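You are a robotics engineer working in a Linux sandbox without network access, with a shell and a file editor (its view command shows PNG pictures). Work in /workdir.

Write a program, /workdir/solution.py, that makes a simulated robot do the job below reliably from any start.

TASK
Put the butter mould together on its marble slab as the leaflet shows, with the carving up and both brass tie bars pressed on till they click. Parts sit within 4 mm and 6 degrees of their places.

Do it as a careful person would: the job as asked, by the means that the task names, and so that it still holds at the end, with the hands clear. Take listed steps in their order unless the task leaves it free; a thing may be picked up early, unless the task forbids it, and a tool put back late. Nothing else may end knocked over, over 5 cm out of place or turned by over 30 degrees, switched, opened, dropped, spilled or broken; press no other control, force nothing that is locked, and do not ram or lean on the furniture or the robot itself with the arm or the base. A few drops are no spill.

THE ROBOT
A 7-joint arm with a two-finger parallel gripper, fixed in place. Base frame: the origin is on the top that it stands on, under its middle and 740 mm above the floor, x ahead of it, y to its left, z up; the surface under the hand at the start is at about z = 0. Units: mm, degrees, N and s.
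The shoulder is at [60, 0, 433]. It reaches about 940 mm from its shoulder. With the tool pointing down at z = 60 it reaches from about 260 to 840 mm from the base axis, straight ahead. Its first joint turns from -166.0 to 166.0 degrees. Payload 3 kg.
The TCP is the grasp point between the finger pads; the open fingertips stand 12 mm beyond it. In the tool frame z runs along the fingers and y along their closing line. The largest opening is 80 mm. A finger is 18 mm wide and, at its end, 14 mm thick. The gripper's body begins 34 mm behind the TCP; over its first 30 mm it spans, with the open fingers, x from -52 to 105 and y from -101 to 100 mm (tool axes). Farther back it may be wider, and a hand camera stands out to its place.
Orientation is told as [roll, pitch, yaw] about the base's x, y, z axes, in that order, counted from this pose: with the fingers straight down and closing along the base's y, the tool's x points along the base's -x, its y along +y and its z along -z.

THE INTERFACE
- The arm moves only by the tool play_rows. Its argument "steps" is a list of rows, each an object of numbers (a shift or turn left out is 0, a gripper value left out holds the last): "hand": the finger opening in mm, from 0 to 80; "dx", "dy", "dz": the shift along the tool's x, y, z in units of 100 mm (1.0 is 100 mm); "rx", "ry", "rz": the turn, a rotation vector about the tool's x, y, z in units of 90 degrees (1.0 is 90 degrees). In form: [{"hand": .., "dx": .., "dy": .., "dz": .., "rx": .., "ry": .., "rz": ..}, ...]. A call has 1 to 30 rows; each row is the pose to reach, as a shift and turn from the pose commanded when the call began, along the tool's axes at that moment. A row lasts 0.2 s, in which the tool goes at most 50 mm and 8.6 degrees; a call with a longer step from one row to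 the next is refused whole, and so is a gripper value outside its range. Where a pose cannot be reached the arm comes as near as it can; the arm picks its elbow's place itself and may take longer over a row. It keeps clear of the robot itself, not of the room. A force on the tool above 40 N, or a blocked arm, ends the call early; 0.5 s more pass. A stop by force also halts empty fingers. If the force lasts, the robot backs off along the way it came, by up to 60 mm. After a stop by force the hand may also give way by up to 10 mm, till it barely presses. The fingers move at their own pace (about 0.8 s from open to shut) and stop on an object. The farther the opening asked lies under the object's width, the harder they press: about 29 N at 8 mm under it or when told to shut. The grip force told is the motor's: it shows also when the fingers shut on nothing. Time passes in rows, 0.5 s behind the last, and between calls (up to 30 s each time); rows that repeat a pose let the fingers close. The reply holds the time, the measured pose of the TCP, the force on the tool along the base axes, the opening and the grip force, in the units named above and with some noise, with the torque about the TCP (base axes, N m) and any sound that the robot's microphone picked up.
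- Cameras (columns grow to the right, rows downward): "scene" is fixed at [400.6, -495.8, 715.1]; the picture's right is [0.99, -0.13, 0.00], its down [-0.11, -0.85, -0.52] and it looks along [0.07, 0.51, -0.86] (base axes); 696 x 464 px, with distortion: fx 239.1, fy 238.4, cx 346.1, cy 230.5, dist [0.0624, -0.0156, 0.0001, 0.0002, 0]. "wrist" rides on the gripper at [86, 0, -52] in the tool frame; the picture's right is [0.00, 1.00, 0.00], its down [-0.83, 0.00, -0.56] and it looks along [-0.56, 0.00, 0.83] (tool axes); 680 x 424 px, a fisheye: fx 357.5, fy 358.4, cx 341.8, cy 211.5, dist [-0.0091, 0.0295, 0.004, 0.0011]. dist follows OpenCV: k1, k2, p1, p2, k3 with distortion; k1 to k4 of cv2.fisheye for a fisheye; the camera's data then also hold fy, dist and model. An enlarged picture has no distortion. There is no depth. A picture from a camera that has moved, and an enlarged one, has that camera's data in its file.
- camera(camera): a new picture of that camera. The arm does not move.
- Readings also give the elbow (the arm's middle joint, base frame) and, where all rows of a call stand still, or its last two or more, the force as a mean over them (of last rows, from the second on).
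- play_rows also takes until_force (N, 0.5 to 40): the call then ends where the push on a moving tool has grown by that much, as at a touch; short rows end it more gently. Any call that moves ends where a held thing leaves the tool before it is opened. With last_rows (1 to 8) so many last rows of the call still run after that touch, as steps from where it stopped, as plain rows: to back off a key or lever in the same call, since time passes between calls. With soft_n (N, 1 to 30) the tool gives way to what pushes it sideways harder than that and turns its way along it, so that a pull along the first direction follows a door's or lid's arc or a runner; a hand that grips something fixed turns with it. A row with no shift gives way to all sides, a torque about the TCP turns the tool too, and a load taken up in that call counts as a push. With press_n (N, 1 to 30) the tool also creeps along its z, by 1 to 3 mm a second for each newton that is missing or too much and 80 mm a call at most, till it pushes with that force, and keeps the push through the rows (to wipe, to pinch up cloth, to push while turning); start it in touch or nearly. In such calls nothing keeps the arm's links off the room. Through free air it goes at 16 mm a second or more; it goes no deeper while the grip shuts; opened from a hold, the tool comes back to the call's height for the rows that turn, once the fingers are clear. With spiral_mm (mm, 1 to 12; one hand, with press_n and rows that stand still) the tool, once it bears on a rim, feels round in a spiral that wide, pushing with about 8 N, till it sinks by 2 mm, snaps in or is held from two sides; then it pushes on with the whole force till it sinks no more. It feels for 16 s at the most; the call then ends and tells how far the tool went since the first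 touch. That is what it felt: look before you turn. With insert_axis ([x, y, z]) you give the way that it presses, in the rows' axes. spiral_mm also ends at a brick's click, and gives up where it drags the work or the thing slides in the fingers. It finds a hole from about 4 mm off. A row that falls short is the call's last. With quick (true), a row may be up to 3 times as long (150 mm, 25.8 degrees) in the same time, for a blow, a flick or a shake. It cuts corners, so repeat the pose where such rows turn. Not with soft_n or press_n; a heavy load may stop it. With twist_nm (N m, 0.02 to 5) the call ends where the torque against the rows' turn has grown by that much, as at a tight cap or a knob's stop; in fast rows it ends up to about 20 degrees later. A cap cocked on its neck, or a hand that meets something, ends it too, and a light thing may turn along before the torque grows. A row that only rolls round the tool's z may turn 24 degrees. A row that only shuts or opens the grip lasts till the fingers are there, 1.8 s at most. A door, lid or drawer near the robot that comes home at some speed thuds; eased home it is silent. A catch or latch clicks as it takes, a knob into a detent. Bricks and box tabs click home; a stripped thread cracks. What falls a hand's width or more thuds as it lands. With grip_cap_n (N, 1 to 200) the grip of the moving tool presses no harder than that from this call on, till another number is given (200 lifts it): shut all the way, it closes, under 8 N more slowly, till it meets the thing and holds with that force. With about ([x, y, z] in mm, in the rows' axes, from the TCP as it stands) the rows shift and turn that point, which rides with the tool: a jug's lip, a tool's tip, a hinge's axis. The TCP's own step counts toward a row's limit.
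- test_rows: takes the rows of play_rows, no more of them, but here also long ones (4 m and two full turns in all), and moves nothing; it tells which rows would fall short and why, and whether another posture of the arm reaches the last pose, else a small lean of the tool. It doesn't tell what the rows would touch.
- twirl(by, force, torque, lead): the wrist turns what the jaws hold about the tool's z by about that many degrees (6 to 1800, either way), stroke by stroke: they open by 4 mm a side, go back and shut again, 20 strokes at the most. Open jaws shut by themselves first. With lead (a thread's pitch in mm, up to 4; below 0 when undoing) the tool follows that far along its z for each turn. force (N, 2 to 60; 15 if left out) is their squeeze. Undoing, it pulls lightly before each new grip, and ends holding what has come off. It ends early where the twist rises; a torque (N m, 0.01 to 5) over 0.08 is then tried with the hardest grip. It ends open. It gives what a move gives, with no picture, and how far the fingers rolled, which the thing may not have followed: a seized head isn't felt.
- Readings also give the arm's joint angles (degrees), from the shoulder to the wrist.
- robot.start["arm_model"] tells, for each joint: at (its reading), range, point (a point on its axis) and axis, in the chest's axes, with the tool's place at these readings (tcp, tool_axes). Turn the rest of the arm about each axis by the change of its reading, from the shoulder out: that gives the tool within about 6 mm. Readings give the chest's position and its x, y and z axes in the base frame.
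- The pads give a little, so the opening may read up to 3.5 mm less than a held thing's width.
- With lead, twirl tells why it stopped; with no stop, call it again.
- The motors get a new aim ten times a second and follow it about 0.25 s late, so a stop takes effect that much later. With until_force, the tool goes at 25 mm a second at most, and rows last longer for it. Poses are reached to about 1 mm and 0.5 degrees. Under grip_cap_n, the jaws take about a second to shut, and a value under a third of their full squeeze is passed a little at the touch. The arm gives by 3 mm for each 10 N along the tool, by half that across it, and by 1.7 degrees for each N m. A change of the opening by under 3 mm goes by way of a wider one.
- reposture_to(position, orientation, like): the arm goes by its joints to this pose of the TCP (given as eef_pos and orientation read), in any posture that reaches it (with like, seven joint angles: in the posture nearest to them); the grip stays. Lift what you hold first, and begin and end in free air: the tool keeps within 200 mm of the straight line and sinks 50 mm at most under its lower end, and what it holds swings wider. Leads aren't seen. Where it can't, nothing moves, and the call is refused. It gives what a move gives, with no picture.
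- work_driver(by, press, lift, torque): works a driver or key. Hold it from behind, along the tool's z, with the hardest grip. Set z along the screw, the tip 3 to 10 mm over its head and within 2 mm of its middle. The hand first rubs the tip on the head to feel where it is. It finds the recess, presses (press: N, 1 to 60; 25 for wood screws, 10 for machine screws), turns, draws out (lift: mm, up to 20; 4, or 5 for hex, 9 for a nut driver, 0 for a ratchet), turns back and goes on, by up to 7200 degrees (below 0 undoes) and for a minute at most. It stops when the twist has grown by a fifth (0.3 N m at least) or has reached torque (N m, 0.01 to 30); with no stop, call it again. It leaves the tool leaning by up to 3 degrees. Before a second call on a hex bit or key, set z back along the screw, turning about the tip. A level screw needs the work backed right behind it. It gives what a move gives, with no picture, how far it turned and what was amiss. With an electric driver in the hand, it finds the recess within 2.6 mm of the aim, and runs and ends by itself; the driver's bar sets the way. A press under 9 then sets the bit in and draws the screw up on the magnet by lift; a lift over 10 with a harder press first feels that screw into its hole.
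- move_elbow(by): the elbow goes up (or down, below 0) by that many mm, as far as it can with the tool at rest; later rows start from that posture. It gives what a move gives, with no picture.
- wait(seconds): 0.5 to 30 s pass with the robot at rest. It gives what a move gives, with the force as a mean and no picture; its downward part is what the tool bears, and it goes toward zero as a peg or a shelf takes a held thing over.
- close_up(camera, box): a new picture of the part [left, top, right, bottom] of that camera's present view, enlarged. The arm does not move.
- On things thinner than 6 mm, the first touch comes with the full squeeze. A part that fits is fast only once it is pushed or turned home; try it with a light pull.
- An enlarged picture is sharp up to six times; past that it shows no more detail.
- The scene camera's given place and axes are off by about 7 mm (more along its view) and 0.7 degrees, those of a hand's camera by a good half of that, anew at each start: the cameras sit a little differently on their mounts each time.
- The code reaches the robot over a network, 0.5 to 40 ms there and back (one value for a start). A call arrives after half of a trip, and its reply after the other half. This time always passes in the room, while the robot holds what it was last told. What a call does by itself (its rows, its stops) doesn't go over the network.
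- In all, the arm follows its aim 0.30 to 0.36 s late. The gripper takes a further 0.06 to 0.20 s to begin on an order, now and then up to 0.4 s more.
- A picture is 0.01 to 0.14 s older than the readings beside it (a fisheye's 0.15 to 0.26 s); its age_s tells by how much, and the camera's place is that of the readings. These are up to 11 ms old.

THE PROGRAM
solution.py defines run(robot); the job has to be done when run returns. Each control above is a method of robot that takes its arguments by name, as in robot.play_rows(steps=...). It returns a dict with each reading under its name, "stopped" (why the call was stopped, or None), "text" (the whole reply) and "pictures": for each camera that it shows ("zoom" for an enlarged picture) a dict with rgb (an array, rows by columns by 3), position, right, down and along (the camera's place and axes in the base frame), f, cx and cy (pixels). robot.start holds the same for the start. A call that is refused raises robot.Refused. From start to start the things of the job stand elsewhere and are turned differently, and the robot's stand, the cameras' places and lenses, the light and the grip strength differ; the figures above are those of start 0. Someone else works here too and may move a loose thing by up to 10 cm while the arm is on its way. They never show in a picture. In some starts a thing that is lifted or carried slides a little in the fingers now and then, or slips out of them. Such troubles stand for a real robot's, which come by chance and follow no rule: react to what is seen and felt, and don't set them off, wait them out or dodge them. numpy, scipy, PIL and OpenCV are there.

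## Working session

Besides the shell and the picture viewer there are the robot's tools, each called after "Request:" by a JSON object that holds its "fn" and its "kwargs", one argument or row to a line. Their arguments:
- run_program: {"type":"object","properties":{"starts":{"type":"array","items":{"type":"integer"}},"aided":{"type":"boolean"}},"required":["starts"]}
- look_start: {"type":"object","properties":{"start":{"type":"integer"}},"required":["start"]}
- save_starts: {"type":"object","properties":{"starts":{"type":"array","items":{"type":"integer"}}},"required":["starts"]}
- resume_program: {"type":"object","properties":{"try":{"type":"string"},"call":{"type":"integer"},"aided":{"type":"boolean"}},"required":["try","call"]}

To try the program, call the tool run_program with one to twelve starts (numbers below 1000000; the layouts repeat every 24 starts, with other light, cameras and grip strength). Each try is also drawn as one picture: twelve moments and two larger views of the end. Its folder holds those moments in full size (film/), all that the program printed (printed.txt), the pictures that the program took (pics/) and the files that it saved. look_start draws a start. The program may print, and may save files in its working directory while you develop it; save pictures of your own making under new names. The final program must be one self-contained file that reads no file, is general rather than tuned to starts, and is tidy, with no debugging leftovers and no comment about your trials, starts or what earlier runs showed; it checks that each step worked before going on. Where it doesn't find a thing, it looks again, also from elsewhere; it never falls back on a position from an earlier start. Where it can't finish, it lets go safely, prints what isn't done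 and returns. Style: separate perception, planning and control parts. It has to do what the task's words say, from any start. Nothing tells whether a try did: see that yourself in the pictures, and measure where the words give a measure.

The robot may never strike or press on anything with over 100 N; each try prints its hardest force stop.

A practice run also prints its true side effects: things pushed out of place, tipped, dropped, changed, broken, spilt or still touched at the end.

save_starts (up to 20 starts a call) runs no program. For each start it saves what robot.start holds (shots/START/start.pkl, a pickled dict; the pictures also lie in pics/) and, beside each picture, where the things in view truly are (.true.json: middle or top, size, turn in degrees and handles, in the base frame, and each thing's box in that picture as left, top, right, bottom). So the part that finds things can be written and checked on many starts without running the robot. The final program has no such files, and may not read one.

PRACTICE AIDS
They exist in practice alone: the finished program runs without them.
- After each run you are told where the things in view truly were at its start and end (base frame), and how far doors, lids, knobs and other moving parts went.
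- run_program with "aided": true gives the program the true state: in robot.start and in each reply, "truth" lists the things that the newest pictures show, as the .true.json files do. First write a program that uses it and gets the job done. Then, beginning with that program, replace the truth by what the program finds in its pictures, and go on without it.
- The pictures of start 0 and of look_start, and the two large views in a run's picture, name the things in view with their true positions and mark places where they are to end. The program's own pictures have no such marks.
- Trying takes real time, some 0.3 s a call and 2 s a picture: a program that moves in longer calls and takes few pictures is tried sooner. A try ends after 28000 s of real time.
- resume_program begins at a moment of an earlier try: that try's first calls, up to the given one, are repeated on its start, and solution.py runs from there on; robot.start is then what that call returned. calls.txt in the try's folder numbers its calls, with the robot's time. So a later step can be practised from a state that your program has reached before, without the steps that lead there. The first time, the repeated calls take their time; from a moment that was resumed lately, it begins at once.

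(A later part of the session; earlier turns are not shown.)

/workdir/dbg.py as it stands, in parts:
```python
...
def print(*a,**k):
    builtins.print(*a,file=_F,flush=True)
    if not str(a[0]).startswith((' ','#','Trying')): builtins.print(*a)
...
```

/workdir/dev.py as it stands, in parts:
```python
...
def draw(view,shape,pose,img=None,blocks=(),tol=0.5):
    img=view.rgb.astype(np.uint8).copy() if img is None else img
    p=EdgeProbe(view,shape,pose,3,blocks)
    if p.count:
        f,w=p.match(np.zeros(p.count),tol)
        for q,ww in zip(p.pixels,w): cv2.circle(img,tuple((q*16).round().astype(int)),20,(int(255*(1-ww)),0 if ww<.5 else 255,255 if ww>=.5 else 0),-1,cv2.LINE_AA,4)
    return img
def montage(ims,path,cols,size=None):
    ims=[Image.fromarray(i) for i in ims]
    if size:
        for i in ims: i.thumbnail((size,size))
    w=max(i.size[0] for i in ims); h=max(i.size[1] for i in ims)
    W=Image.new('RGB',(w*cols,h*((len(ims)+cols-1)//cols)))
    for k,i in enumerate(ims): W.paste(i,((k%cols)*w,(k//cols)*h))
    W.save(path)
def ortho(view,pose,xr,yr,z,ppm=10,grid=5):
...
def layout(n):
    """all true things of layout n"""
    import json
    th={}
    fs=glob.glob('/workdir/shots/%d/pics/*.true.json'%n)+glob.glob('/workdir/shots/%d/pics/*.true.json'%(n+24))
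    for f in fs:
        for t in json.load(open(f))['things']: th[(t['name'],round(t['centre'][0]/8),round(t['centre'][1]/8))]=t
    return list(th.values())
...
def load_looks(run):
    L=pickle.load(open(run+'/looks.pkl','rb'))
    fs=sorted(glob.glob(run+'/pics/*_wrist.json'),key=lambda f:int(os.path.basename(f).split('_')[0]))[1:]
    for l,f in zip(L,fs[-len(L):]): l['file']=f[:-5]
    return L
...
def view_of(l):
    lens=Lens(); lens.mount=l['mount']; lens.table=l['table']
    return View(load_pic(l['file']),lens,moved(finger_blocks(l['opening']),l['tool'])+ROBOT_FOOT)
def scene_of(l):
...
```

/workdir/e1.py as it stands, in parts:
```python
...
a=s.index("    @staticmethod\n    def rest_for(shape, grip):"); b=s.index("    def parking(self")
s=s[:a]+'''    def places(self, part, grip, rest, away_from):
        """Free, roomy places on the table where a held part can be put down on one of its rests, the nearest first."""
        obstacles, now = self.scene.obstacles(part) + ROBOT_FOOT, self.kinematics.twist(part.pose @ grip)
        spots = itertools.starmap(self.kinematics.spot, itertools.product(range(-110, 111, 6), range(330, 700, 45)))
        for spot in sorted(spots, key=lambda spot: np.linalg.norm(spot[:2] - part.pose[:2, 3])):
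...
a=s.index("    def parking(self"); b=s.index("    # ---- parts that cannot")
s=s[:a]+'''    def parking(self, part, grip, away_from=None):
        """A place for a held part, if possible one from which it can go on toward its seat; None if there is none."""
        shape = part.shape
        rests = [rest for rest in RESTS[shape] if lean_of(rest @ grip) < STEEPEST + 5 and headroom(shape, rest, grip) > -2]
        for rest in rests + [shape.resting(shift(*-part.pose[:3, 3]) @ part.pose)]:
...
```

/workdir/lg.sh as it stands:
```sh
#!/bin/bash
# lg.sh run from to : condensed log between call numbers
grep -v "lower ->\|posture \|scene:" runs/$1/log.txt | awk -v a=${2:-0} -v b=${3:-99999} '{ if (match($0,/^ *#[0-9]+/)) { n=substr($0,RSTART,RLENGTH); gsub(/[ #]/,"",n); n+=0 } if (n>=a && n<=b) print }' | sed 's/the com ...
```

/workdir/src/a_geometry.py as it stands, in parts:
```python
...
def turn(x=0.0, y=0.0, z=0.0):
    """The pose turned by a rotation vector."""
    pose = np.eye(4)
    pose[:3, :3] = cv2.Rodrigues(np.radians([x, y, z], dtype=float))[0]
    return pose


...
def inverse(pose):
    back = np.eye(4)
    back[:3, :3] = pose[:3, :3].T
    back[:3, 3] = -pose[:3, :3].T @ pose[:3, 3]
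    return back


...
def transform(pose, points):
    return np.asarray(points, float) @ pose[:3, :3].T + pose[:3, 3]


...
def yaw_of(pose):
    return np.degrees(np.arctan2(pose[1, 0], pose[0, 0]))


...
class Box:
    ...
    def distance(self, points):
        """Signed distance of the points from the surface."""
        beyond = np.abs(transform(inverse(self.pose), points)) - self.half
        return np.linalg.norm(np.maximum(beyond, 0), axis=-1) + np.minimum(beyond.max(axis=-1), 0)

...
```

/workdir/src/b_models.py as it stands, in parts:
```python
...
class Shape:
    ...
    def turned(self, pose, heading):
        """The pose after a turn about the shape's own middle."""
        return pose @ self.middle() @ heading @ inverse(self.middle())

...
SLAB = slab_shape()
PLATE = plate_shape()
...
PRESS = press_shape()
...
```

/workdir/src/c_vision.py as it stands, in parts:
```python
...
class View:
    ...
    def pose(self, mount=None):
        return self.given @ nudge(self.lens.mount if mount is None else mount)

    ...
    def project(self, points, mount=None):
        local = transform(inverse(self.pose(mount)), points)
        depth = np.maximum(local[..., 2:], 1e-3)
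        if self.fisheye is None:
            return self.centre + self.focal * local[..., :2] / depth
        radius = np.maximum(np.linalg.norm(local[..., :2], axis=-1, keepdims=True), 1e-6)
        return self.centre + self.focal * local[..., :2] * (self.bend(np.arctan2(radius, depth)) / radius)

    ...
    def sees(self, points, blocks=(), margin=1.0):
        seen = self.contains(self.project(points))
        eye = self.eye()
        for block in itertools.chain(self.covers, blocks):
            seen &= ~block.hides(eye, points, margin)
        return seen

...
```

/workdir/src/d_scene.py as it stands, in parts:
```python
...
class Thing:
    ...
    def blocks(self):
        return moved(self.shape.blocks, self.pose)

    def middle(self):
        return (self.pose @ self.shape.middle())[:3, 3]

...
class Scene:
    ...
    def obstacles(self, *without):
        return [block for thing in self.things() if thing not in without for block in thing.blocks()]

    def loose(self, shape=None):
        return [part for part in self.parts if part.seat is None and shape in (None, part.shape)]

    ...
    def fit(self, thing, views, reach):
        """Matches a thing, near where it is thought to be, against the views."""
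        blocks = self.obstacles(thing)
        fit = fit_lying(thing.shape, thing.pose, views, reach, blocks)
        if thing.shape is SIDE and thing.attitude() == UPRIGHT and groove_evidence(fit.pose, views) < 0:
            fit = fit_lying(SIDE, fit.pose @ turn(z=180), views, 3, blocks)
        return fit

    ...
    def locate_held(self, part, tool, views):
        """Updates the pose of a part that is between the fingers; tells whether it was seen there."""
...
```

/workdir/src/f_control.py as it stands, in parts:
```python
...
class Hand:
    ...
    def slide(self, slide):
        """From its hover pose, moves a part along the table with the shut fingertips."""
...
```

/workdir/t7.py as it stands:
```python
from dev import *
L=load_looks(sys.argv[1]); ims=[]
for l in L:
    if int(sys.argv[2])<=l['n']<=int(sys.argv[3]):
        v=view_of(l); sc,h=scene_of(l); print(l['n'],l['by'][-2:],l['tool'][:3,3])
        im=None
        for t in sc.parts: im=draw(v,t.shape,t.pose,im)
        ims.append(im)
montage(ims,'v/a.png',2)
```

View /workdir/v/a.png

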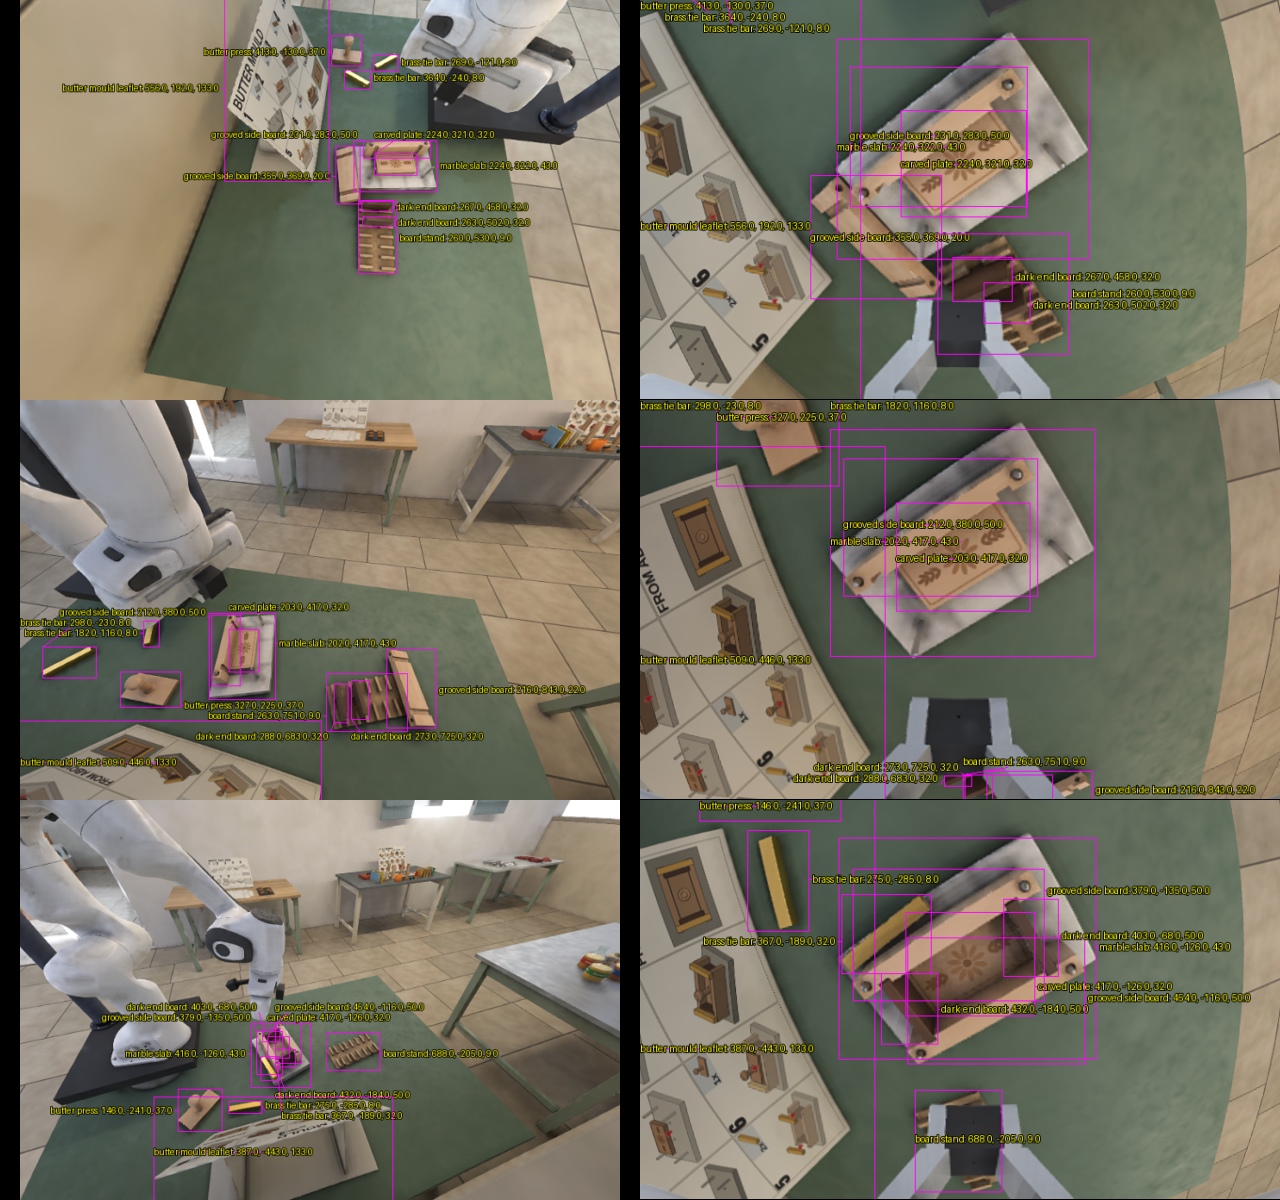

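```bash
cd /workdir && export OMP_NUM_THREADS=1 OPENBLAS_NUM_THREADS=1; cat > tr.sh <<'E'
#!/bin/bash
# tr.sh runs : troubles only
for r in "$@"; do echo "== $r"; ./lg.sh $r | grep "Trying\|FORCED\|fallen\|put_down\|press_home\|slide(\|No \|blocked\|above 40\|While\|find_mould\|orient\|meet the\|REFUSED" | awk '{k=$0; if (index($0,"fallen")) {sub(/.*true/,"",k)} else if (index($0,"orient")) {k="o" int(NR/8)} else {gsub(/^ *#[0-9]+ (t[0-9]+)?/,"",k); k=substr(k,1,45)}; c[k]++; if (c[k]<=(index($0,"Trying")?3:1)) print}' | cut -c1-${W:-140} | head -${N:-30}; done
E
./lg.sh 023_start20 230 400 | grep -v "mould ->" | head -60; grep -n "lower ->" runs/023_start20/log.txt | head -24 | tail -18
```

```text
#246 t486 take(G(carved plate at [317.4 44.3] grip [ 0. 0. 19.5] [ 46.6 -0. 173.9] roll 0))
 carved plate -> True [-0.4 1.2 0.2 -0. 0. -0.2] sup 0.92 n194 d0.1
#256 t519 line_up(P([ 0. 0. 24.] 180))
 carved plate -> True [ 0.4 0.5 0.6 0.5 -0.6 2. ] sup 0.86 n71 d1.0
#259 t523 put_aside()
 carved plate -> True [-1.1 0.2 -0.1 -0.4 0.2 0.1] sup 0.94 n42 d1.1
#264 t534 put_down(P([293.1 230.4 54. ] -60))
#275 t552 take(G(carved plate at [293.1 230.4] grip [ 0. 0. 18.] [ -39. 0. -175.7] roll 0))
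 carved plate -> True [ 0. 2.6 -0.8 0.4 -0. 0. ] sup 0.93 n204 d0.5
#285 t570 line_up(P([ 0. 0. 24.] 180))
 #287 play_rows pos [322.5, 102.1, 153.1] op 57.7: (row 10: joint 4 at its end (1 is at the shoulder); short by 4.0 mm and 2.0 degrees)
 carved plate -> True [ 0.6 0.5 0.9 -0.1 0.1 1.5] sup 0.78 n140 d0.4
 carved plate -> True [ 0.5 0.2 0.1 -0.2 -0.1 0.1] sup 0.84 n141 d0.4
#309 t598 insert(P([ 0. 0. 24.] 180))
#310 t602 feel_in()
 #311 play_rows pos [308.3, 44.4, 46.2] op 57.7: the tool went since the first touch: [-2.1, 0.2, 0.0]
#312 t620 feel_in()
 #313 play_rows pos [305.4, 43.6, 46.2] op 57.7: the tool went since the first touch: [-2.5, -0.2, 0.0]
#316 t642 press_home(carved plate)
Trying again: the carved plate does not sit in its place
#329 t668 search(carved plate, [312.3 42.9 20. ])
 fallen carved plate -> [303.6 41.5 35.7] att 0 up [ 1. -15. 99.] true ([302.0, 43.0, 37.0], 171, [24.0, 49.0])
 fallen carved plate -> [303.8 41.6 35.8] att 0 up [ 0. -13. 99.] true ([302.0, 43.0, 37.0], 171, [24.0, 49.0])
 orient ['0.37', '0.00'] up [ 0. -13. 99.]
#350 t711 take(G(carved plate at [304.5 42.4] grip [30. -0. 20.8] [-61.6 0. 169.1] roll 0))
 carved plate -> True [-0. 0.2 0. -0. 0. -0.1] sup 0.83 n162 d0.1
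#361 t742 line_up(P([ 0. 0. 24.] 0))
 carved plate -> False [0. 0. 0. 0. 0. 0.] nofit 0.34/1.1 0.13/1.3
 carved plate -> False [0. 0. 0. 0. 0. 0.] nofit 0.38/1.1 0.26/1.2
#379 t762 insert(P([ 0. 0. 24.] 0))
#380 t765 feel_in()
 #381 play_rows pos [286.9, 63.5, 49.1] op 57.6: the tool went since the first touch: [-2.8, 0.5, -0.1]
#384 t787 press_home(carved plate)
 #393 play_rows pos [312.2, 42.4, 57.1] op 0.0: stopped in row 8: the force on the tool passed its limit at 42 N (the readings are from after the stop); 
Trying again: the carved plate does not sit in its place
#394 t809 search(carved plate, [311.6 42. 20. ])
 fallen carved plate -> [305.5 41.3 37.1] att 2 up [ 1. 17. -99.] true ([305.0, 41.0, 37.0], 170, [24.0, 49.0])
 fallen carved plate -> [306.3 40.5 36.6] att 2 up [ 0. -16. -99.] true ([305.0, 41.0, 37.0], 170, [24.0, 49.0])
 orient ['0.00', '0.45'] up [ 0. 16. 99.]
64:     lower -> 1.3 [1.3 1.2]
74:     lower -> -1.8 [-0.1 -0.3]
77:     lower -> 5.1 [-4.6  1. ]
80:     lower -> 5.3 [-6.7  3.8]
82:     lower -> -1.0 [0.8 1.6]
83:     lower -> 5.0 [-0.3  0. ]
98:     lower -> -2.7 [-1.5 -0.7]
101:     lower -> 4.1 [ 4.6 -2.2]
103:     lower -> 0.1 [ 0.7 -1.3]
105:     lower -> 5.1 [-0.7 -0.1]
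123:     lower -> -2.1 [-0.7  1.1]
126:     lower -> 4.9 [ 5.2 -0.3]
128:     lower -> 2.2 [-0.   0.3]
129:     lower -> 5.0 [ 0.1 -0.7]
144:     lower -> -2.1 [0.2 0.6]
147:     lower -> 4.6 [0.2 1.7]
149:     lower -> -1.3 [0.7 1.2]
150:     lower -> 5.2 [-0.5  0.7]
```

```bash
cd /workdir && export OMP_NUM_THREADS=1 OPENBLAS_NUM_THREADS=1; ./lg.sh 023_start20 285 309; ./lg.sh 023_start20 361 379; python3 t7.py runs/023_start20 286 380 >/dev/null; python3 - <<'E'
from dev import *
L=load_looks('runs/023_start20'); ims=[]
for l in L:
    if 286<=l['n']<=310 or 361<=l['n']<=379:
        sc,h=scene_of(l)
        print(l['n'],[(t['name'][-5:],t['centre'],t['yaw'],t.get('tilt')) for t in l['truth'] if 'plate' in t['name'] or 'slab' in t['name']])
        print('   est',sc.slab.pose[:3,3],yaw_of(sc.slab.pose), h and (h.middle(),yaw_of(h.pose)))
        v=view_of(l); ims.append(draw(v,SLAB,sc.slab.pose,draw(v,PLATE,h.pose),h.blocks()))
montage(ims,'v/a.png',2)
E
```

```text
#285 t570 line_up(P([ 0. 0. 24.] 180))
 #287 play_rows pos [322.5, 102.1, 153.1] op 57.7: (row 10: joint 4 at its end (1 is at the shoulder); short by 4.0 mm and 2.0 degrees)
 carved plate -> True [ 0.6 0.5 0.9 -0.1 0.1 1.5] sup 0.78 n140 d0.4
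 mould -> True [0.3 0.3 0.1] z-0.2 sup 0.86 n130 d0.5
 carved plate -> True [ 0.5 0.2 0.1 -0.2 -0.1 0.1] sup 0.84 n141 d0.4
 mould -> True [-0.1 -0.1 0.1] z0.2 sup 0.90 n94 d0.3
#309 t598 insert(P([ 0. 0. 24.] 180))
#361 t742 line_up(P([ 0. 0. 24.] 0))
 carved plate -> False [0. 0. 0. 0. 0. 0.] nofit 0.34/1.1 0.13/1.3
 mould -> True [-0.1 0.1 -0. ] z-0.1 sup 0.90 n210 d0.2
 carved plate -> False [0. 0. 0. 0. 0. 0.] nofit 0.38/1.1 0.26/1.2
 mould -> True [ 0.1 -0. 0. ] z-0.0 sup 0.88 n222 d0.2
#379 t762 insert(P([ 0. 0. 24.] 0))
294 [(' slab', [310.0, 43.0, 43.0], 135.0, 0), ('plate', [313.0, 43.0, 74.0], 135.0, 179)]
   est [312.67  42.92  -0.09] 134.73981091450557 (array([312.62,  43.31,  73.66]), np.float64(-45.07321480305697))
303 [(' slab', [310.0, 43.0, 43.0], 135.0, 0), ('plate', [312.0, 43.0, 45.0], 134.0, 180)]
   est [312.19  42.91  -0.2 ] 134.87986329071032 (array([312.55,  43.06,  45.11]), np.float64(-45.05644278991397))
364 [(' slab', [310.0, 43.0, 43.0], 135.0, 0), ('plate', [310.0, 43.0, 74.0], 134.0, 179)]
   est [311.54  42.05  -1.01] 134.91352018019288 (array([310.97,  41.71,  73.47]), np.float64(134.60715954389022))
373 [(' slab', [310.0, 43.0, 43.0], 135.0, 0), ('plate', [311.0, 43.0, 46.0], 135.0, 179)]
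   est [311.59  41.91  -0.12] 134.90924205483037 (array([311.98,  41.35,  44.7 ]), np.float64(134.73572037680097))
```

View /workdir/v/a.png

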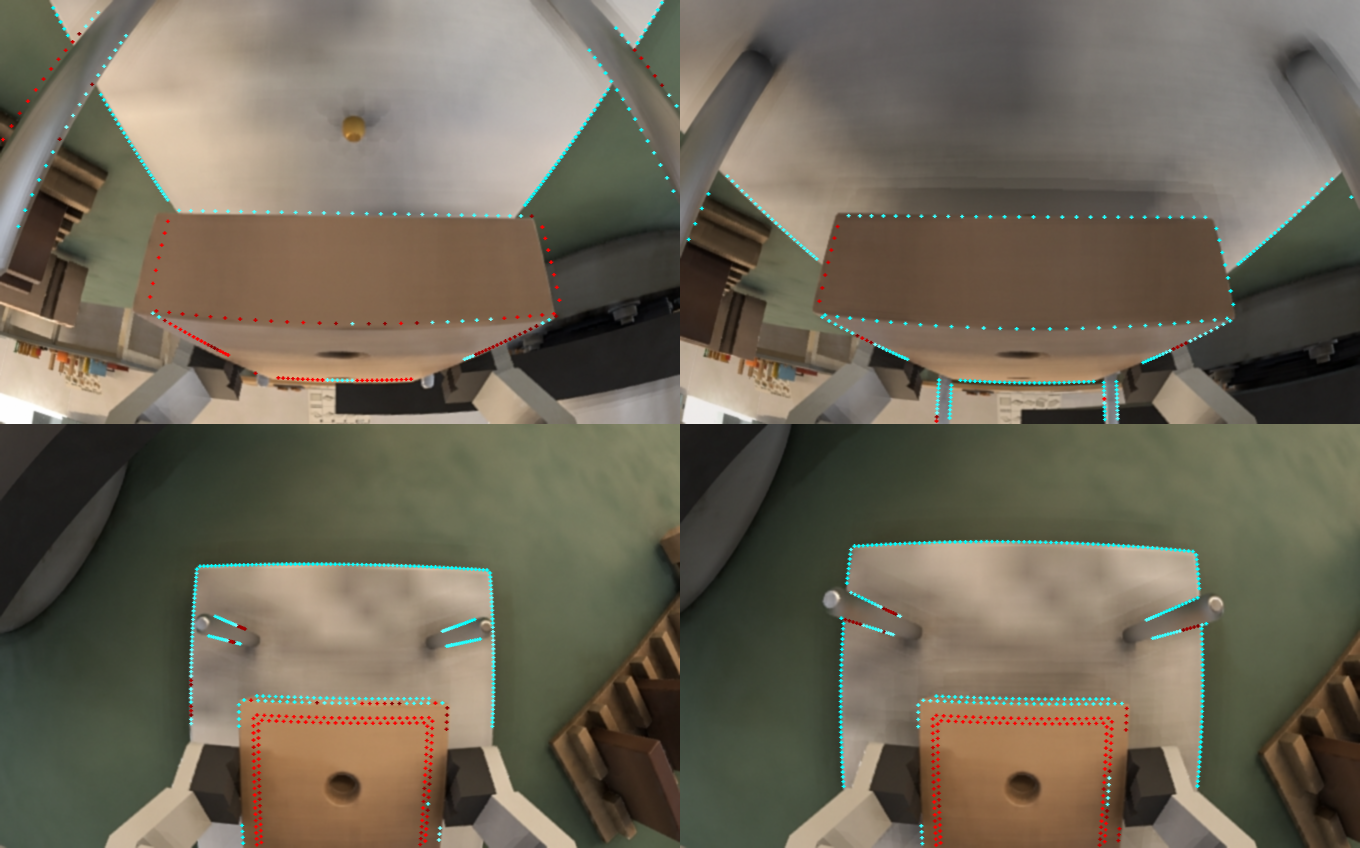

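```bash
cd /workdir && export OMP_NUM_THREADS=1 OPENBLAS_NUM_THREADS=1; python3 - <<'E'
from dev import *
print([ [t.get('tilt') for t in layout(n) if 'plate' in t['name']][:1] for n in range(24)])
ims=[]
for run,lo,hi in (('023_start20',330,356),('023_start17',60,100)):
    L=load_looks('runs/'+run); k=0
    for l in L:
        if lo<=l['n']<=hi:
            sc,h=scene_of(l); ps=[p for p in sc.parts if p.shape is PLATE]
            if ps and h is None and k<3:
                v=view_of(l); P=ps[0].pose if ps[0].pose[2,2]>0 else PLATE.turned(ps[0].pose,turn(x=180))
                if v.sees(P[None,:3,3])[0]: ims.append(ortho(v,P,(-56,56),(-31,31),16,5.5,10)); k+=1
montage(ims,'v/a.png',2)
E
```

```text
[[0], [0], [0], [0], [0], [0], [0], [0], [0], [0], [0], [0], [0], [0], [0], [0], [0], [0], [0], [0], [0], [0], [0], [0]]
```

View /workdir/v/a.png

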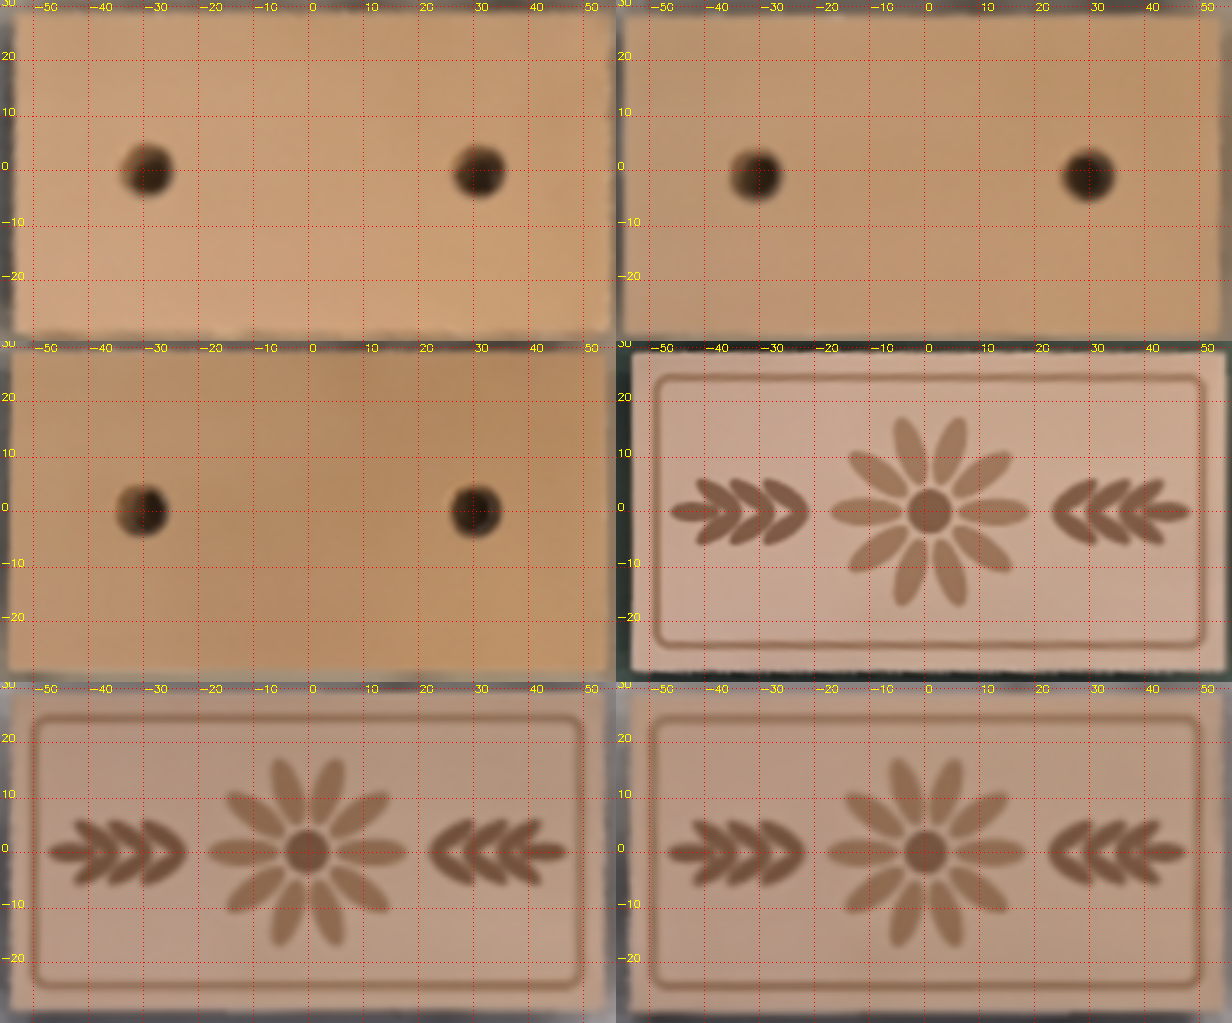

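```bash
cd /workdir && export OMP_NUM_THREADS=1 OPENBLAS_NUM_THREADS=1; W=250 ./lg.sh 023_start22 395 462 | head -40; python3 t7.py runs/023_start22 400 435; cat dev_right.py dev_plan.py
```

```text
#397 t658 insert(P([-75. 0. 76.] 90))
#398 t660 feel_in()
 #399 play_rows pos [417.3, 41.6, 92.8] op 15.9: the tool went since the first touch: [-0.1, 0.2, -5.3] | heard: snap | stopped in row 3: it sank and bears again, or is held from two sides; 
 mould -> True [ 0. 0.1 -0.1] z0.2 sup 0.74 n766 d0.1
 seating [ 1.6 0.1 -0.8 0.3 -0.7 0.5] sup 0.95 n122 d0.7
#405 t672 take(G(tie bar at [ 332. -194.3] grip [-24. 0. 18.] [ 7.9 -0. -179.8] roll 0))
 tie bar -> True [ 0.3 -0. 0. 0. 0. -0.1] sup 0.97 n108 d0.2
Trying again: the hand was held up on its way
#417 t694 slide(Slide(tie bar at [ 331.7 -194.2] by [ 5.2 -29.5]))
 tie bar -> True [-0.6 0.1 -0. 0. -0. 0.1] sup 0.91 n174 d0.2
Trying again: the hand was held up on its way
#425 t711 slide(Slide(tie bar at [ 332.3 -194.5] by [ 5.2 -29.5]))
 tie bar -> True [ 0.2 -0.3 -0. -0. -0. 0. ] sup 0.87 n174 d0.2
Trying again: the hand was held up on its way
#437 t737 slide(Slide(tie bar at [ 332.1 -194.1] by [ 5.2 -29.5]))
 tie bar -> True [-0.1 0.3 -0. 0. -0. -0. ] sup 0.91 n176 d0.2
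Trying again: the hand was held up on its way
#447 t761 slide(Slide(tie bar at [ 332.1 -194.4] by [ 5.2 -29.5]))
 tie bar -> True [-0.1 -0.1 -0. -0. 0. -0.1] sup 0.95 n169 d0.2
 #458 play_rows pos [317.9, -213.8, 28.4] op 9.7: stopped in row 12: the force on the tool passed its limit at 40 N (the readings are from after the stop); 
#459 t790 search(tie bar, [ 337.5 -223.9 20. ])
 stand moved [13.5 0.3 -0.9]
 fallen tie bar -> [ 336.1 -217.5 8. ] att 2 up [ -0. -100. 0.] true ([336.0, -218.0, 8.0], 0, [0.0, 16.0])
 fallen tie bar -> [ 336.1 -217.2 8. ] att 2 up [ 0. 100. 0.] true ([336.0, -218.0, 8.0], 0, [0.0, 16.0])
 orient ['-0.11', '-0.06', '-0.06', '0.00'] up [ 0. -0. 100.]
405 ['g', 'insert'] [417.7  40.4 123.1]
413 ['sight', 'look_from'] [ 362.  -201.7  101.7]
423 ['sight', 'look_from'] [ 332.2 -194.1   68.3]
435 ['sight', 'look_from'] [ 331.6 -194.7   67.8]
"""planning-only check of the ways to right fallen parts at random places"""
from dev import *
src=open('dev_plan.py').read(); exec(src[src.index('def true_scene'):src.index('def plan_layout')])
seed=int(sys.argv[1]); rng=np.random.default_rng(seed); kinds=sys.argv[3:]
CASES={'side':(SIDE,turn(x=90)),'end':(END,turn(x=90)),'bar90':(BAR,turn(x=90)),'bar180':(BAR,turn(x=180)),'plate180':(PLATE,turn(x=180)),'plate90':(PLATE,turn(x=90)),'press':(PRESS,turn(x=77)),'pressend':(PRESS,turn(y=120))}
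for trial in range(int(sys.argv[2])):
  for kind in kinds:
    n=int(rng.integers(24)); K=Kinematics(pickle.load(open('shots/%d/start.pkl'%n,'rb'))); sc=true_scene(n); P=Planner(K,sc)
    shape,head=CASES[kind]
    if not sc.loose(shape) or sc.slab is None: continue
    part=sc.loose(shape)[0]; p0=part.middle()
    for k in range(200):
        c=p0+(sc.slab.pose[:3,3]-p0)*rng.random()**2+rng.normal(0,40,3)
        part.pose=flat_pose(c[0],c[1],0,rng.uniform(0,360))@shape.resting(head)
        if separation(part.blocks(),sc.obstacles(part)+ROBOT_FOOT)>1: break
    note='%s L%d r%.0f room %.0f: '%(kind,n,np.linalg.norm((part.middle()-K.shoulder)[:2]),separation(part.blocks(),sc.obstacles(part))); t=time.process_time()
    for step in range(7):
        if part.attitude()==UPRIGHT and P.grasp_for_seat(part): note+='OK'; break
        m=P.way_to_take(part); away=None
        if m is None: m=P.blocker(part); away=part.middle(); note+='blocker '
        if m is None: note+='!!STUCK'; break
        if isinstance(m,Slide): note+='%s%d '%('pull' if m.on_top else 'push',np.linalg.norm(m.step[:3,3])); part.pose=m.step@part.pose
        else:
            pl=P.parking(m.part,m.grip,away)
            if pl is None: note+='!!NOPLACE'; break
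            note+='[%d>%d a%d] '%(lean_of(m.pick()),lean_of(pl@m.grip),attitude(m.part.shape,pl)); m.part.pose=m.part.shape.righted(levelled(m.part.shape,pl))
    else: note+='!!LOOP'
    print(note,'%.0fs'%(time.process_time()-t),flush=True)
from dev import *
import json
def true_scene(n):
    th=layout(n)
    for f in glob.glob('runs/0*_start%d/survey.pkl'%n): th+= [t for w in pickle.load(open(f,'rb'))[0] for t in w['truth']]
    sc=Scene(); seen=[]; sc.is_table=lambda p:True
    for t in th:
        if any(u['name']==t['name'] and np.linalg.norm(np.subtract(u['centre'],t['centre']))<10 for u in seen): continue
        seen.append(t); T=true_pose(t)
        if 'slab' in t['name']: sc.set_slab(T)
        elif 'leaflet' in t['name']: sc.leaflet=Thing(LEAFLET,T@shift(y=-97))
        elif 'stand' in t['name']: sc.stand=Thing(STAND,T)
        else: sc.parts.append(Thing(SH[t['name']],T))
    return sc

def plan_layout(n,K):
    sc=true_scene(n); P=Planner(K,sc); out=[]; t0=time.time()
    def reach(pose,opening,part=None,load=()):
        C=P.clearance(opening,part,load=load); l=C.way_out(pose); return l
    for shape in (PLATE,SIDE,SIDE,END,END,BAR,BAR,PRESS):
        if not sc.loose(shape): out.append('--'); continue
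        note=''; g=None
        for k in range(6):
            gs=[g for g in map(P.grasp_for_seat,sc.loose(shape)) if g]
            if gs: g=min(gs,key=lambda g:g.awkwardness); break
            part=sc.loose(shape)[0]; m=P.way_to_take(part); away=None
            if m is None: m=P.blocker(part); away=part.pose[:3,3]
            if m is None: break
            if isinstance(m,Slide):
                note+='[pull %d lean %d at %s%s]'%(np.linalg.norm(m.step[:3,3]),np.degrees(np.arccos(-m.touch[2,2])),transform(m.touch,(0,0,12))[:2].round(),'' if reach(shift(z=40)@part.pose@m.touch,0) else '!!landing'); part.pose=m.step@part.pose
            else:
                pl=P.parking(m.part,m.grip,away); note+='[park %s %s]'%(m.part.shape.name,None if pl is None else pl[:2,3].round())
                if pl is None: break
                m.part.pose=m.part.shape.righted(pl)
        if not g: out.append('!!FAIL '+shape.name+note); part=sc.loose(shape)[0]; part.seat=[s for s in HANDLING[shape].seats if sc.is_free(s,shape)][0]; sc.set_slab(sc.slab.pose); continue
        seat=P.seat_for(g.part,g.grip); H=HANDLING[shape]
        load=moved(shape.blocks,inverse(g.grip))
        l1=reach(g.hover(),g.opening()); l2=reach(shift(z=HOVER)@g.pick(),g.width(),g.part,load)
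        l3=reach(shift(z=H.entry+GATE)@sc.slab.pose@seat@g.grip,g.width(),g.part,load)
        if any(l is None for l in(l1,l2,l3)): note+='!!landing%s'%[l is not None for l in(l1,l2,l3)]
        elif P.clearance(g.width(),g.part,load=load).route(l2[-1],l3[-1]) is None: note+='!!route'
        pitch=np.degrees(np.arcsin(g.grip[0,2])); roll=gap(g.grip,g.closing)[1]
        out.append(note+('ok' if g.awkwardness<4 else '%s(o%d h%d p%d r%d%s)'%(shape.name[:4],round(g.grip[0,3]),g.grip[2,3],round(pitch),round(roll),'S' if roll>1 and g.part.pose[2,3]>3 else '')))
        g.part.seat=seat; sc.set_slab(sc.slab.pose)
    return '%d %s %.0fs '%(n,'' if sc.leaflet else 'noleaf',time.time()-t0)+' '.join(out)
K=Kinematics(pickle.load(open('shots/9/start.pkl','rb')))
def _f(n): return plan_layout(n,K)
if __name__=='__main__':
    from multiprocessing import Pool
    with Pool(2) as p:
        for r in p.imap(_f,list(map(int,sys.argv[1:])) if sys.argv[1:] else range(24)): print(r,flush=True)
```

View /workdir/v/a.png

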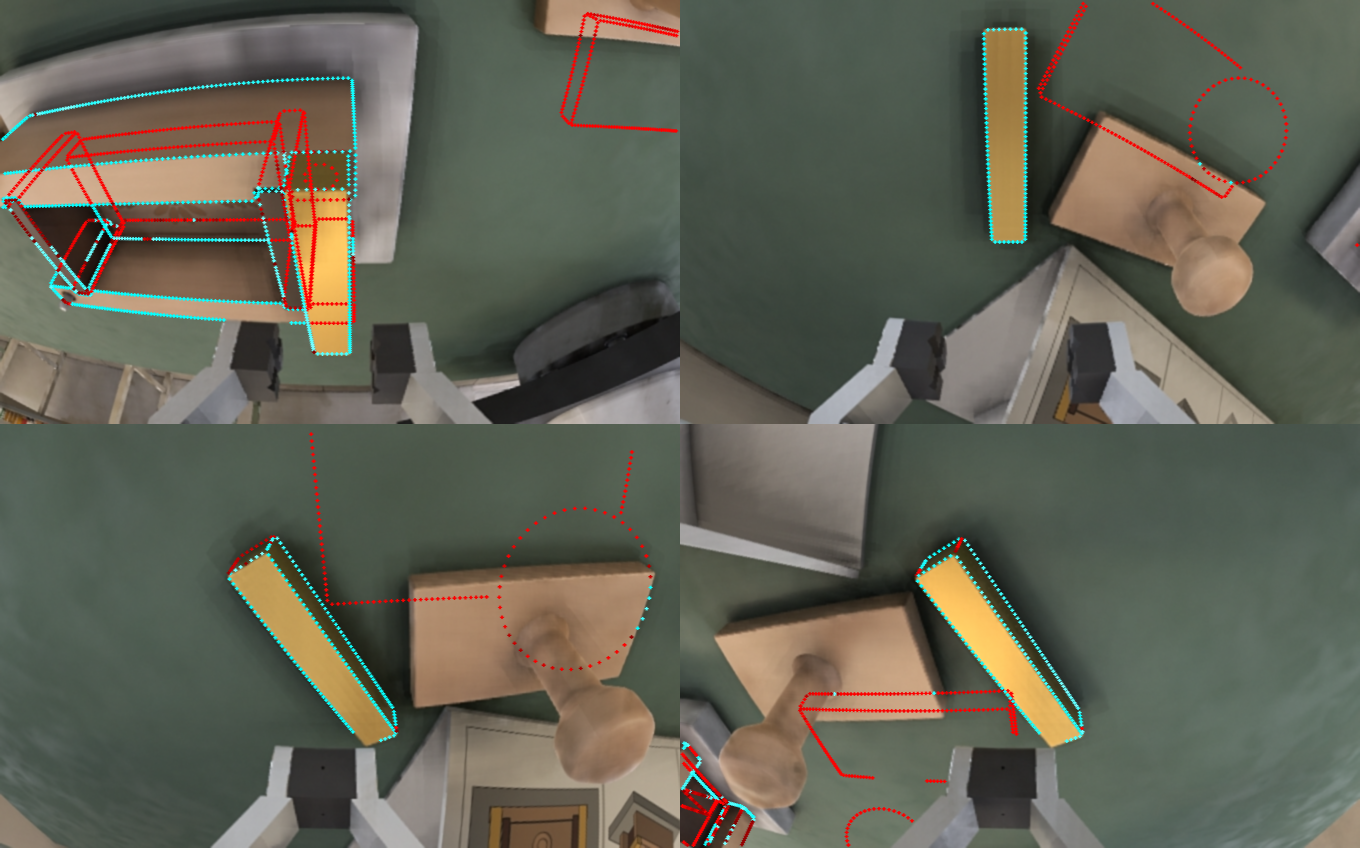

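```bash
cd /workdir && export OMP_NUM_THREADS=1 OPENBLAS_NUM_THREADS=1; cp -r src src_v3; nproc; free -g | head -2; ls runs | tr '\n' ' '; du -sh runs; cat > dev_reg.py <<'E'
"""hover fits and held fits against the truth, from recorded looks"""
from dev import *
from multiprocessing import Pool
TN={'side board':'grooved side board','end board':'dark end board','tie bar':'brass tie bar'}
def centre(t): return transform(t.pose,(0,0,37)) if t.shape is PRESS else t.middle()
def truth_of(l,t):
    c=[x for x in l['truth'] or [] if x['name']==TN.get(t.shape.name,t.shape.name)]
    return min(c,key=lambda x:np.linalg.norm(centre(t)-x['centre']),default=None)
def one(run):
    out=[]
    try: L=load_looks(run)
    except Exception as e: return out
    for i,l in enumerate(L):
        if 'file' not in l or not l['truth']: continue
        sc,h=scene_of(l); v=view_of(l)
        if 'sight' in l['by'] and sc.loose():
            t=min(sc.loose(),key=lambda p:min(b.distance(transform(l['tool'],(0,0,85))) for b in p.blocks())); kind='hover'
            tr=truth_of(l,t)
            if tr is None or np.linalg.norm(centre(t)-tr['centre'])>9: continue
            f=sc.fit(t,[v],8); ok=f.support>sc.SUPPORT and f.doubt<2.5; t.pose=f.pose; info='s%.2f d%.1f'%(f.support,f.doubt)
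        elif 'look_at_held' in l['by'] and h is not None:
            t=h; kind='held'; tr=truth_of(l,t)
            if tr is None or np.linalg.norm(centre(t)-tr['centre'])>40: continue
            ok=sc.locate_held(t,l['tool'],[v]); info=''
        else: continue
        e=centre(t)-tr['centre']; out.append((run[5:],l['n'],kind,t.shape.name,ok,t.pose[:3,:3].T@e,info))
    return out
if __name__=='__main__':
    runs=[r for p in sys.argv[2:] for r in sorted(glob.glob('runs/'+p)) if os.path.exists(r+'/looks.pkl')]
    with Pool(2) as p: R=sum(p.map(one,runs,1),[])
    pickle.dump(R,open(sys.argv[1],'wb'))
    for kind in ('hover','held'):
        for n in sorted({r[3] for r in R}):
            E=np.array([r[5] for r in R if r[2]==kind and r[3]==n and r[4]]); N=sum(r[2]==kind and r[3]==n for r in R)
            if len(E): print(kind,n,N,'fail',N-len(E),'rms',np.sqrt((E**2).mean(0)).round(1),'>3.5:',(np.linalg.norm(E,axis=1)>3.5).sum())
    for r in R:
        if (not r[4] or np.linalg.norm(r[5])>4) and '023_start20' not in r[0]: print(*r[:5],r[5].round(1),r[6])
E
time python3 dev_reg.py /tmp/r0.pkl '01[7-9]*' '02*'
```

```text
1
               total        used        free      shared  buff/cache   available
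Mem:               3           0           3           0           0           3
002_start1 004_start1 005_start1 006_start1 007_start1 008_start0 008_start1 008_start10 008_start11 008_start2 008_start3 008_start4 008_start5 008_start6 008_start7 008_start8 008_start9 009_start6 010_start1 010_start11 010_start14 010_start19 010_start2 010_start21 010_start3 011_start9 012_start9 013_start9 014_start9 015_start9 016_start19 016_start9 017_start0 017_start1 017_start19 017_start2 018_start1 018_start10 018_start11 018_start12 018_start13 018_start19 018_start3 018_start4 018_start5 018_start6 018_start7 018_start8 019_start1 019_start11 019_start19 019_start2 019_start3 019_start6 020_start0 020_start11 020_start4 020_start7 021_start14 021_start15 021_start16 021_start7 022_start7 023_start10 023_start14 023_start15 023_start16 023_start17 023_start18 023_start20 023_start21 023_start22 023_start23 1.2G	runs
hover butter press 11 fail 1 rms [0.8 0.7 0. ] >3.5: 0
hover carved plate 38 fail 2 rms [1.6 0.9 0.9] >3.5: 3
hover end board 33 fail 3 rms [1.6 1.  0.5] >3.5: 2
hover side board 98 fail 8 rms [1.4 1.2 0.7] >3.5: 4
hover tie bar 37 fail 2 rms [1.8 0.9 0. ] >3.5: 3
held butter press 22 fail 3 rms [4.9 0.9 6.7] >3.5: 1
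held carved plate 52 fail 6 rms [1.3 0.7 0.6] >3.5: 1
held end board 48 fail 3 rms [2.  0.5 1.2] >3.5: 2
held side board 93 fail 5 rms [0.9 0.6 0.8] >3.5: 2
held tie bar 71 fail 2 rms [2.4 0.6 2.2] >3.5: 5
020_start11 241 held side board True [1.2 0.5 4.4] 
020_start4 333 hover tie bar True [ 6.  -0.5  0. ] s0.81 d2.0
020_start4 346 held tie bar True [ 6.3 -1.1 -0.4] 
020_start4 499 held butter press False [ 1.7 -0.2  1.7] 
020_start4 550 held butter press True [-21.   -1.4 -28.9] 
021_start14 197 hover side board True [7.  0.  1.2] s0.59 d0.2
021_start14 432 hover end board True [ 5.2 -1.4 -0. ] s0.54 d1.4
021_start15 109 hover side board True [ 6.2  0.3 -0. ] s0.74 d0.3
022_start7 133 hover side board True [ 0.1 -8.6 -0.1] s0.65 d0.2
022_start7 165 hover side board False [ 0.3 -8.5  0.9] s0.00 dinf
022_start7 177 held side board False [ 0.1 -8.5  2.3] 
022_start7 234 hover side board False [4.3 0.  1.2] s0.01 d6.6
022_start7 266 hover side board False [ 0.  -6.3  0.5] s0.39 d3.0
022_start7 280 held side board False [ 0.3 -0.4  2.3] 
022_start7 290 hover side board False [-8.1  0.4  0. ] s0.01 d6.5
022_start7 302 held side board False [ 0.1  0.6 -0.2] 
022_start7 311 held side board False [-0.8  0.3  0.4] 
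022_start7 325 hover side board False [ 0.2 11.  -0. ] s0.02 d3.8
022_start7 350 held side board False [-0.1 -0.1  0.8] 
022_start7 366 hover end board False [ 7.9  0.9 -0. ] s0.16 d1.3
022_start7 376 held end board False [ 1.2 -0.3 -0.3] 
022_start7 385 held end board False [ 1.3  0.4 -0.3] 
022_start7 398 hover end board False [-11.5  -5.   -0. ] s0.16 d1.2
022_start7 421 held end board False [ 1.7  0.  -1.2] 
022_start7 442 hover tie bar False [ 1.7 -0.4  0. ] s0.00 dinf
022_start7 452 held tie bar False [-3.8  0.   0. ] 
022_start7 458 held tie bar True [ -6.5  -0.5 -12.4] 
022_start7 477 hover tie bar False [-0.1  0.2  0. ] s0.00 dinf
022_start7 488 held tie bar False [ 0.6 -0.2 -0.1] 
022_start7 497 held tie bar True [ -8.   -1.1 -11.8] 
022_start7 514 hover butter press False [-0.3  1.6 -0. ] s0.00 dinf
022_start7 528 held butter press False [ 0.2  0.4 -0.1] 
022_start7 534 held butter press False [ 1.6 -1.4  0.1] 
023_start14 382 hover end board False [-4.8  3.8 -0. ] s0.40 d1.3
023_start15 163 hover side board False [ 0.  -0.6 -1.2] s0.81 d3.6
023_start15 392 hover tie bar True [4.3 0.9 0. ] s0.83 d0.2
023_start16 192 hover side board False [ 0.  -0.2  0.4] s0.80 d3.7
023_start18 203 hover side board False [ 0.  -0.4  1.1] s0.73 d4.4
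023_start18 383 hover end board True [-5.8  0.1  0. ] s0.67 d0.9
023_start21 70 hover carved plate True [-4.1 -0.4  0. ] s0.81 d0.2
023_start21 88 held carved plate True [-4.8  0.3  1.4] 
023_start22 117 hover carved plate True [-0.7 -0.3 -4. ] s0.57 d0.2
023_start23 145 hover side board True [-5.7  0.5  0. ] s0.77 d0.6
023_start23 324 hover tie bar True [-6.5 -0.7  0. ] s0.80 d1.7
023_start23 336 held tie bar True [-7.7  0.2 -0.8] 
023_start23 340 held tie bar True [-8.3  0.2 -0.6] 
real	0m38.387s
user	1m7.191s
sys	0m4.023s
```

```bash
cd /workdir && export OMP_NUM_THREADS=1 OPENBLAS_NUM_THREADS=1; mv runs/022_start7/looks.pkl runs/022_start7/looks_resumed.pkl; cat > t11.py <<'E'
from dev_reg import *
ims=[]
for a in sys.argv[1:]:
    run,n=a.split(':'); l=[l for l in load_looks('runs/'+run) if l['n']==int(n)][0]
    sc,h=scene_of(l); v=view_of(l)
    if h is None:
        t=min(sc.loose(),key=lambda p:min(b.distance(transform(l['tool'],(0,0,85))) for b in p.blocks())); p0=t.pose; f=sc.fit(t,[v],8); t.pose=f.pose
    else: t=h; p0=t.pose; sc.locate_held(t,l['tool'],[v])
    tr=truth_of(l,t); print(a,t.shape.name,'step',(inverse(p0)@t.pose)[:3,3],'err',t.pose[:3,:3].T@(centre(t)-tr['centre']),'tilt',tr.get('tilt'))
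    im=draw(v,t.shape,t.pose,blocks=sc.obstacles(t) if h is None else ()); q=v.project(t.middle()).astype(int); x=np.clip(q[0]-160,0,360)
    ims.append(im[:,x:x+320])
montage(ims,'v/a.png',4)
E
python3 t11.py 020_start4:333 021_start14:197 021_start14:432 021_start15:109 023_start15:163 023_start18:383 023_start21:70 023_start23:145
```

```text
020_start4:333 tie bar step [-0.95  1.27  0.  ] err [ 6.03 -0.48  0.  ] tilt 0
021_start14:197 side board step [ 6.31  0.   -0.41] err [6.96 0.   1.23] tilt 90
021_start14:432 end board step [ 5.26 -0.39  0.  ] err [ 5.21 -1.43 -0.  ] tilt 0
021_start15:109 side board step [ 5.97  0.36 -0.  ] err [ 6.24  0.28 -0.  ] tilt 0
023_start15:163 side board step [ 0.    0.23 -1.88] err [ 0.   -0.57 -1.17] tilt 90
023_start18:383 end board step [-4.59 -0.46 -0.  ] err [-5.77  0.14  0.  ] tilt 180
023_start21:70 carved plate step [-3.87  0.85  0.  ] err [-4.11 -0.39  0.  ] tilt 0
023_start23:145 side board step [-4.44  0.21 -0.  ] err [-5.66  0.49  0.  ] tilt 0
```

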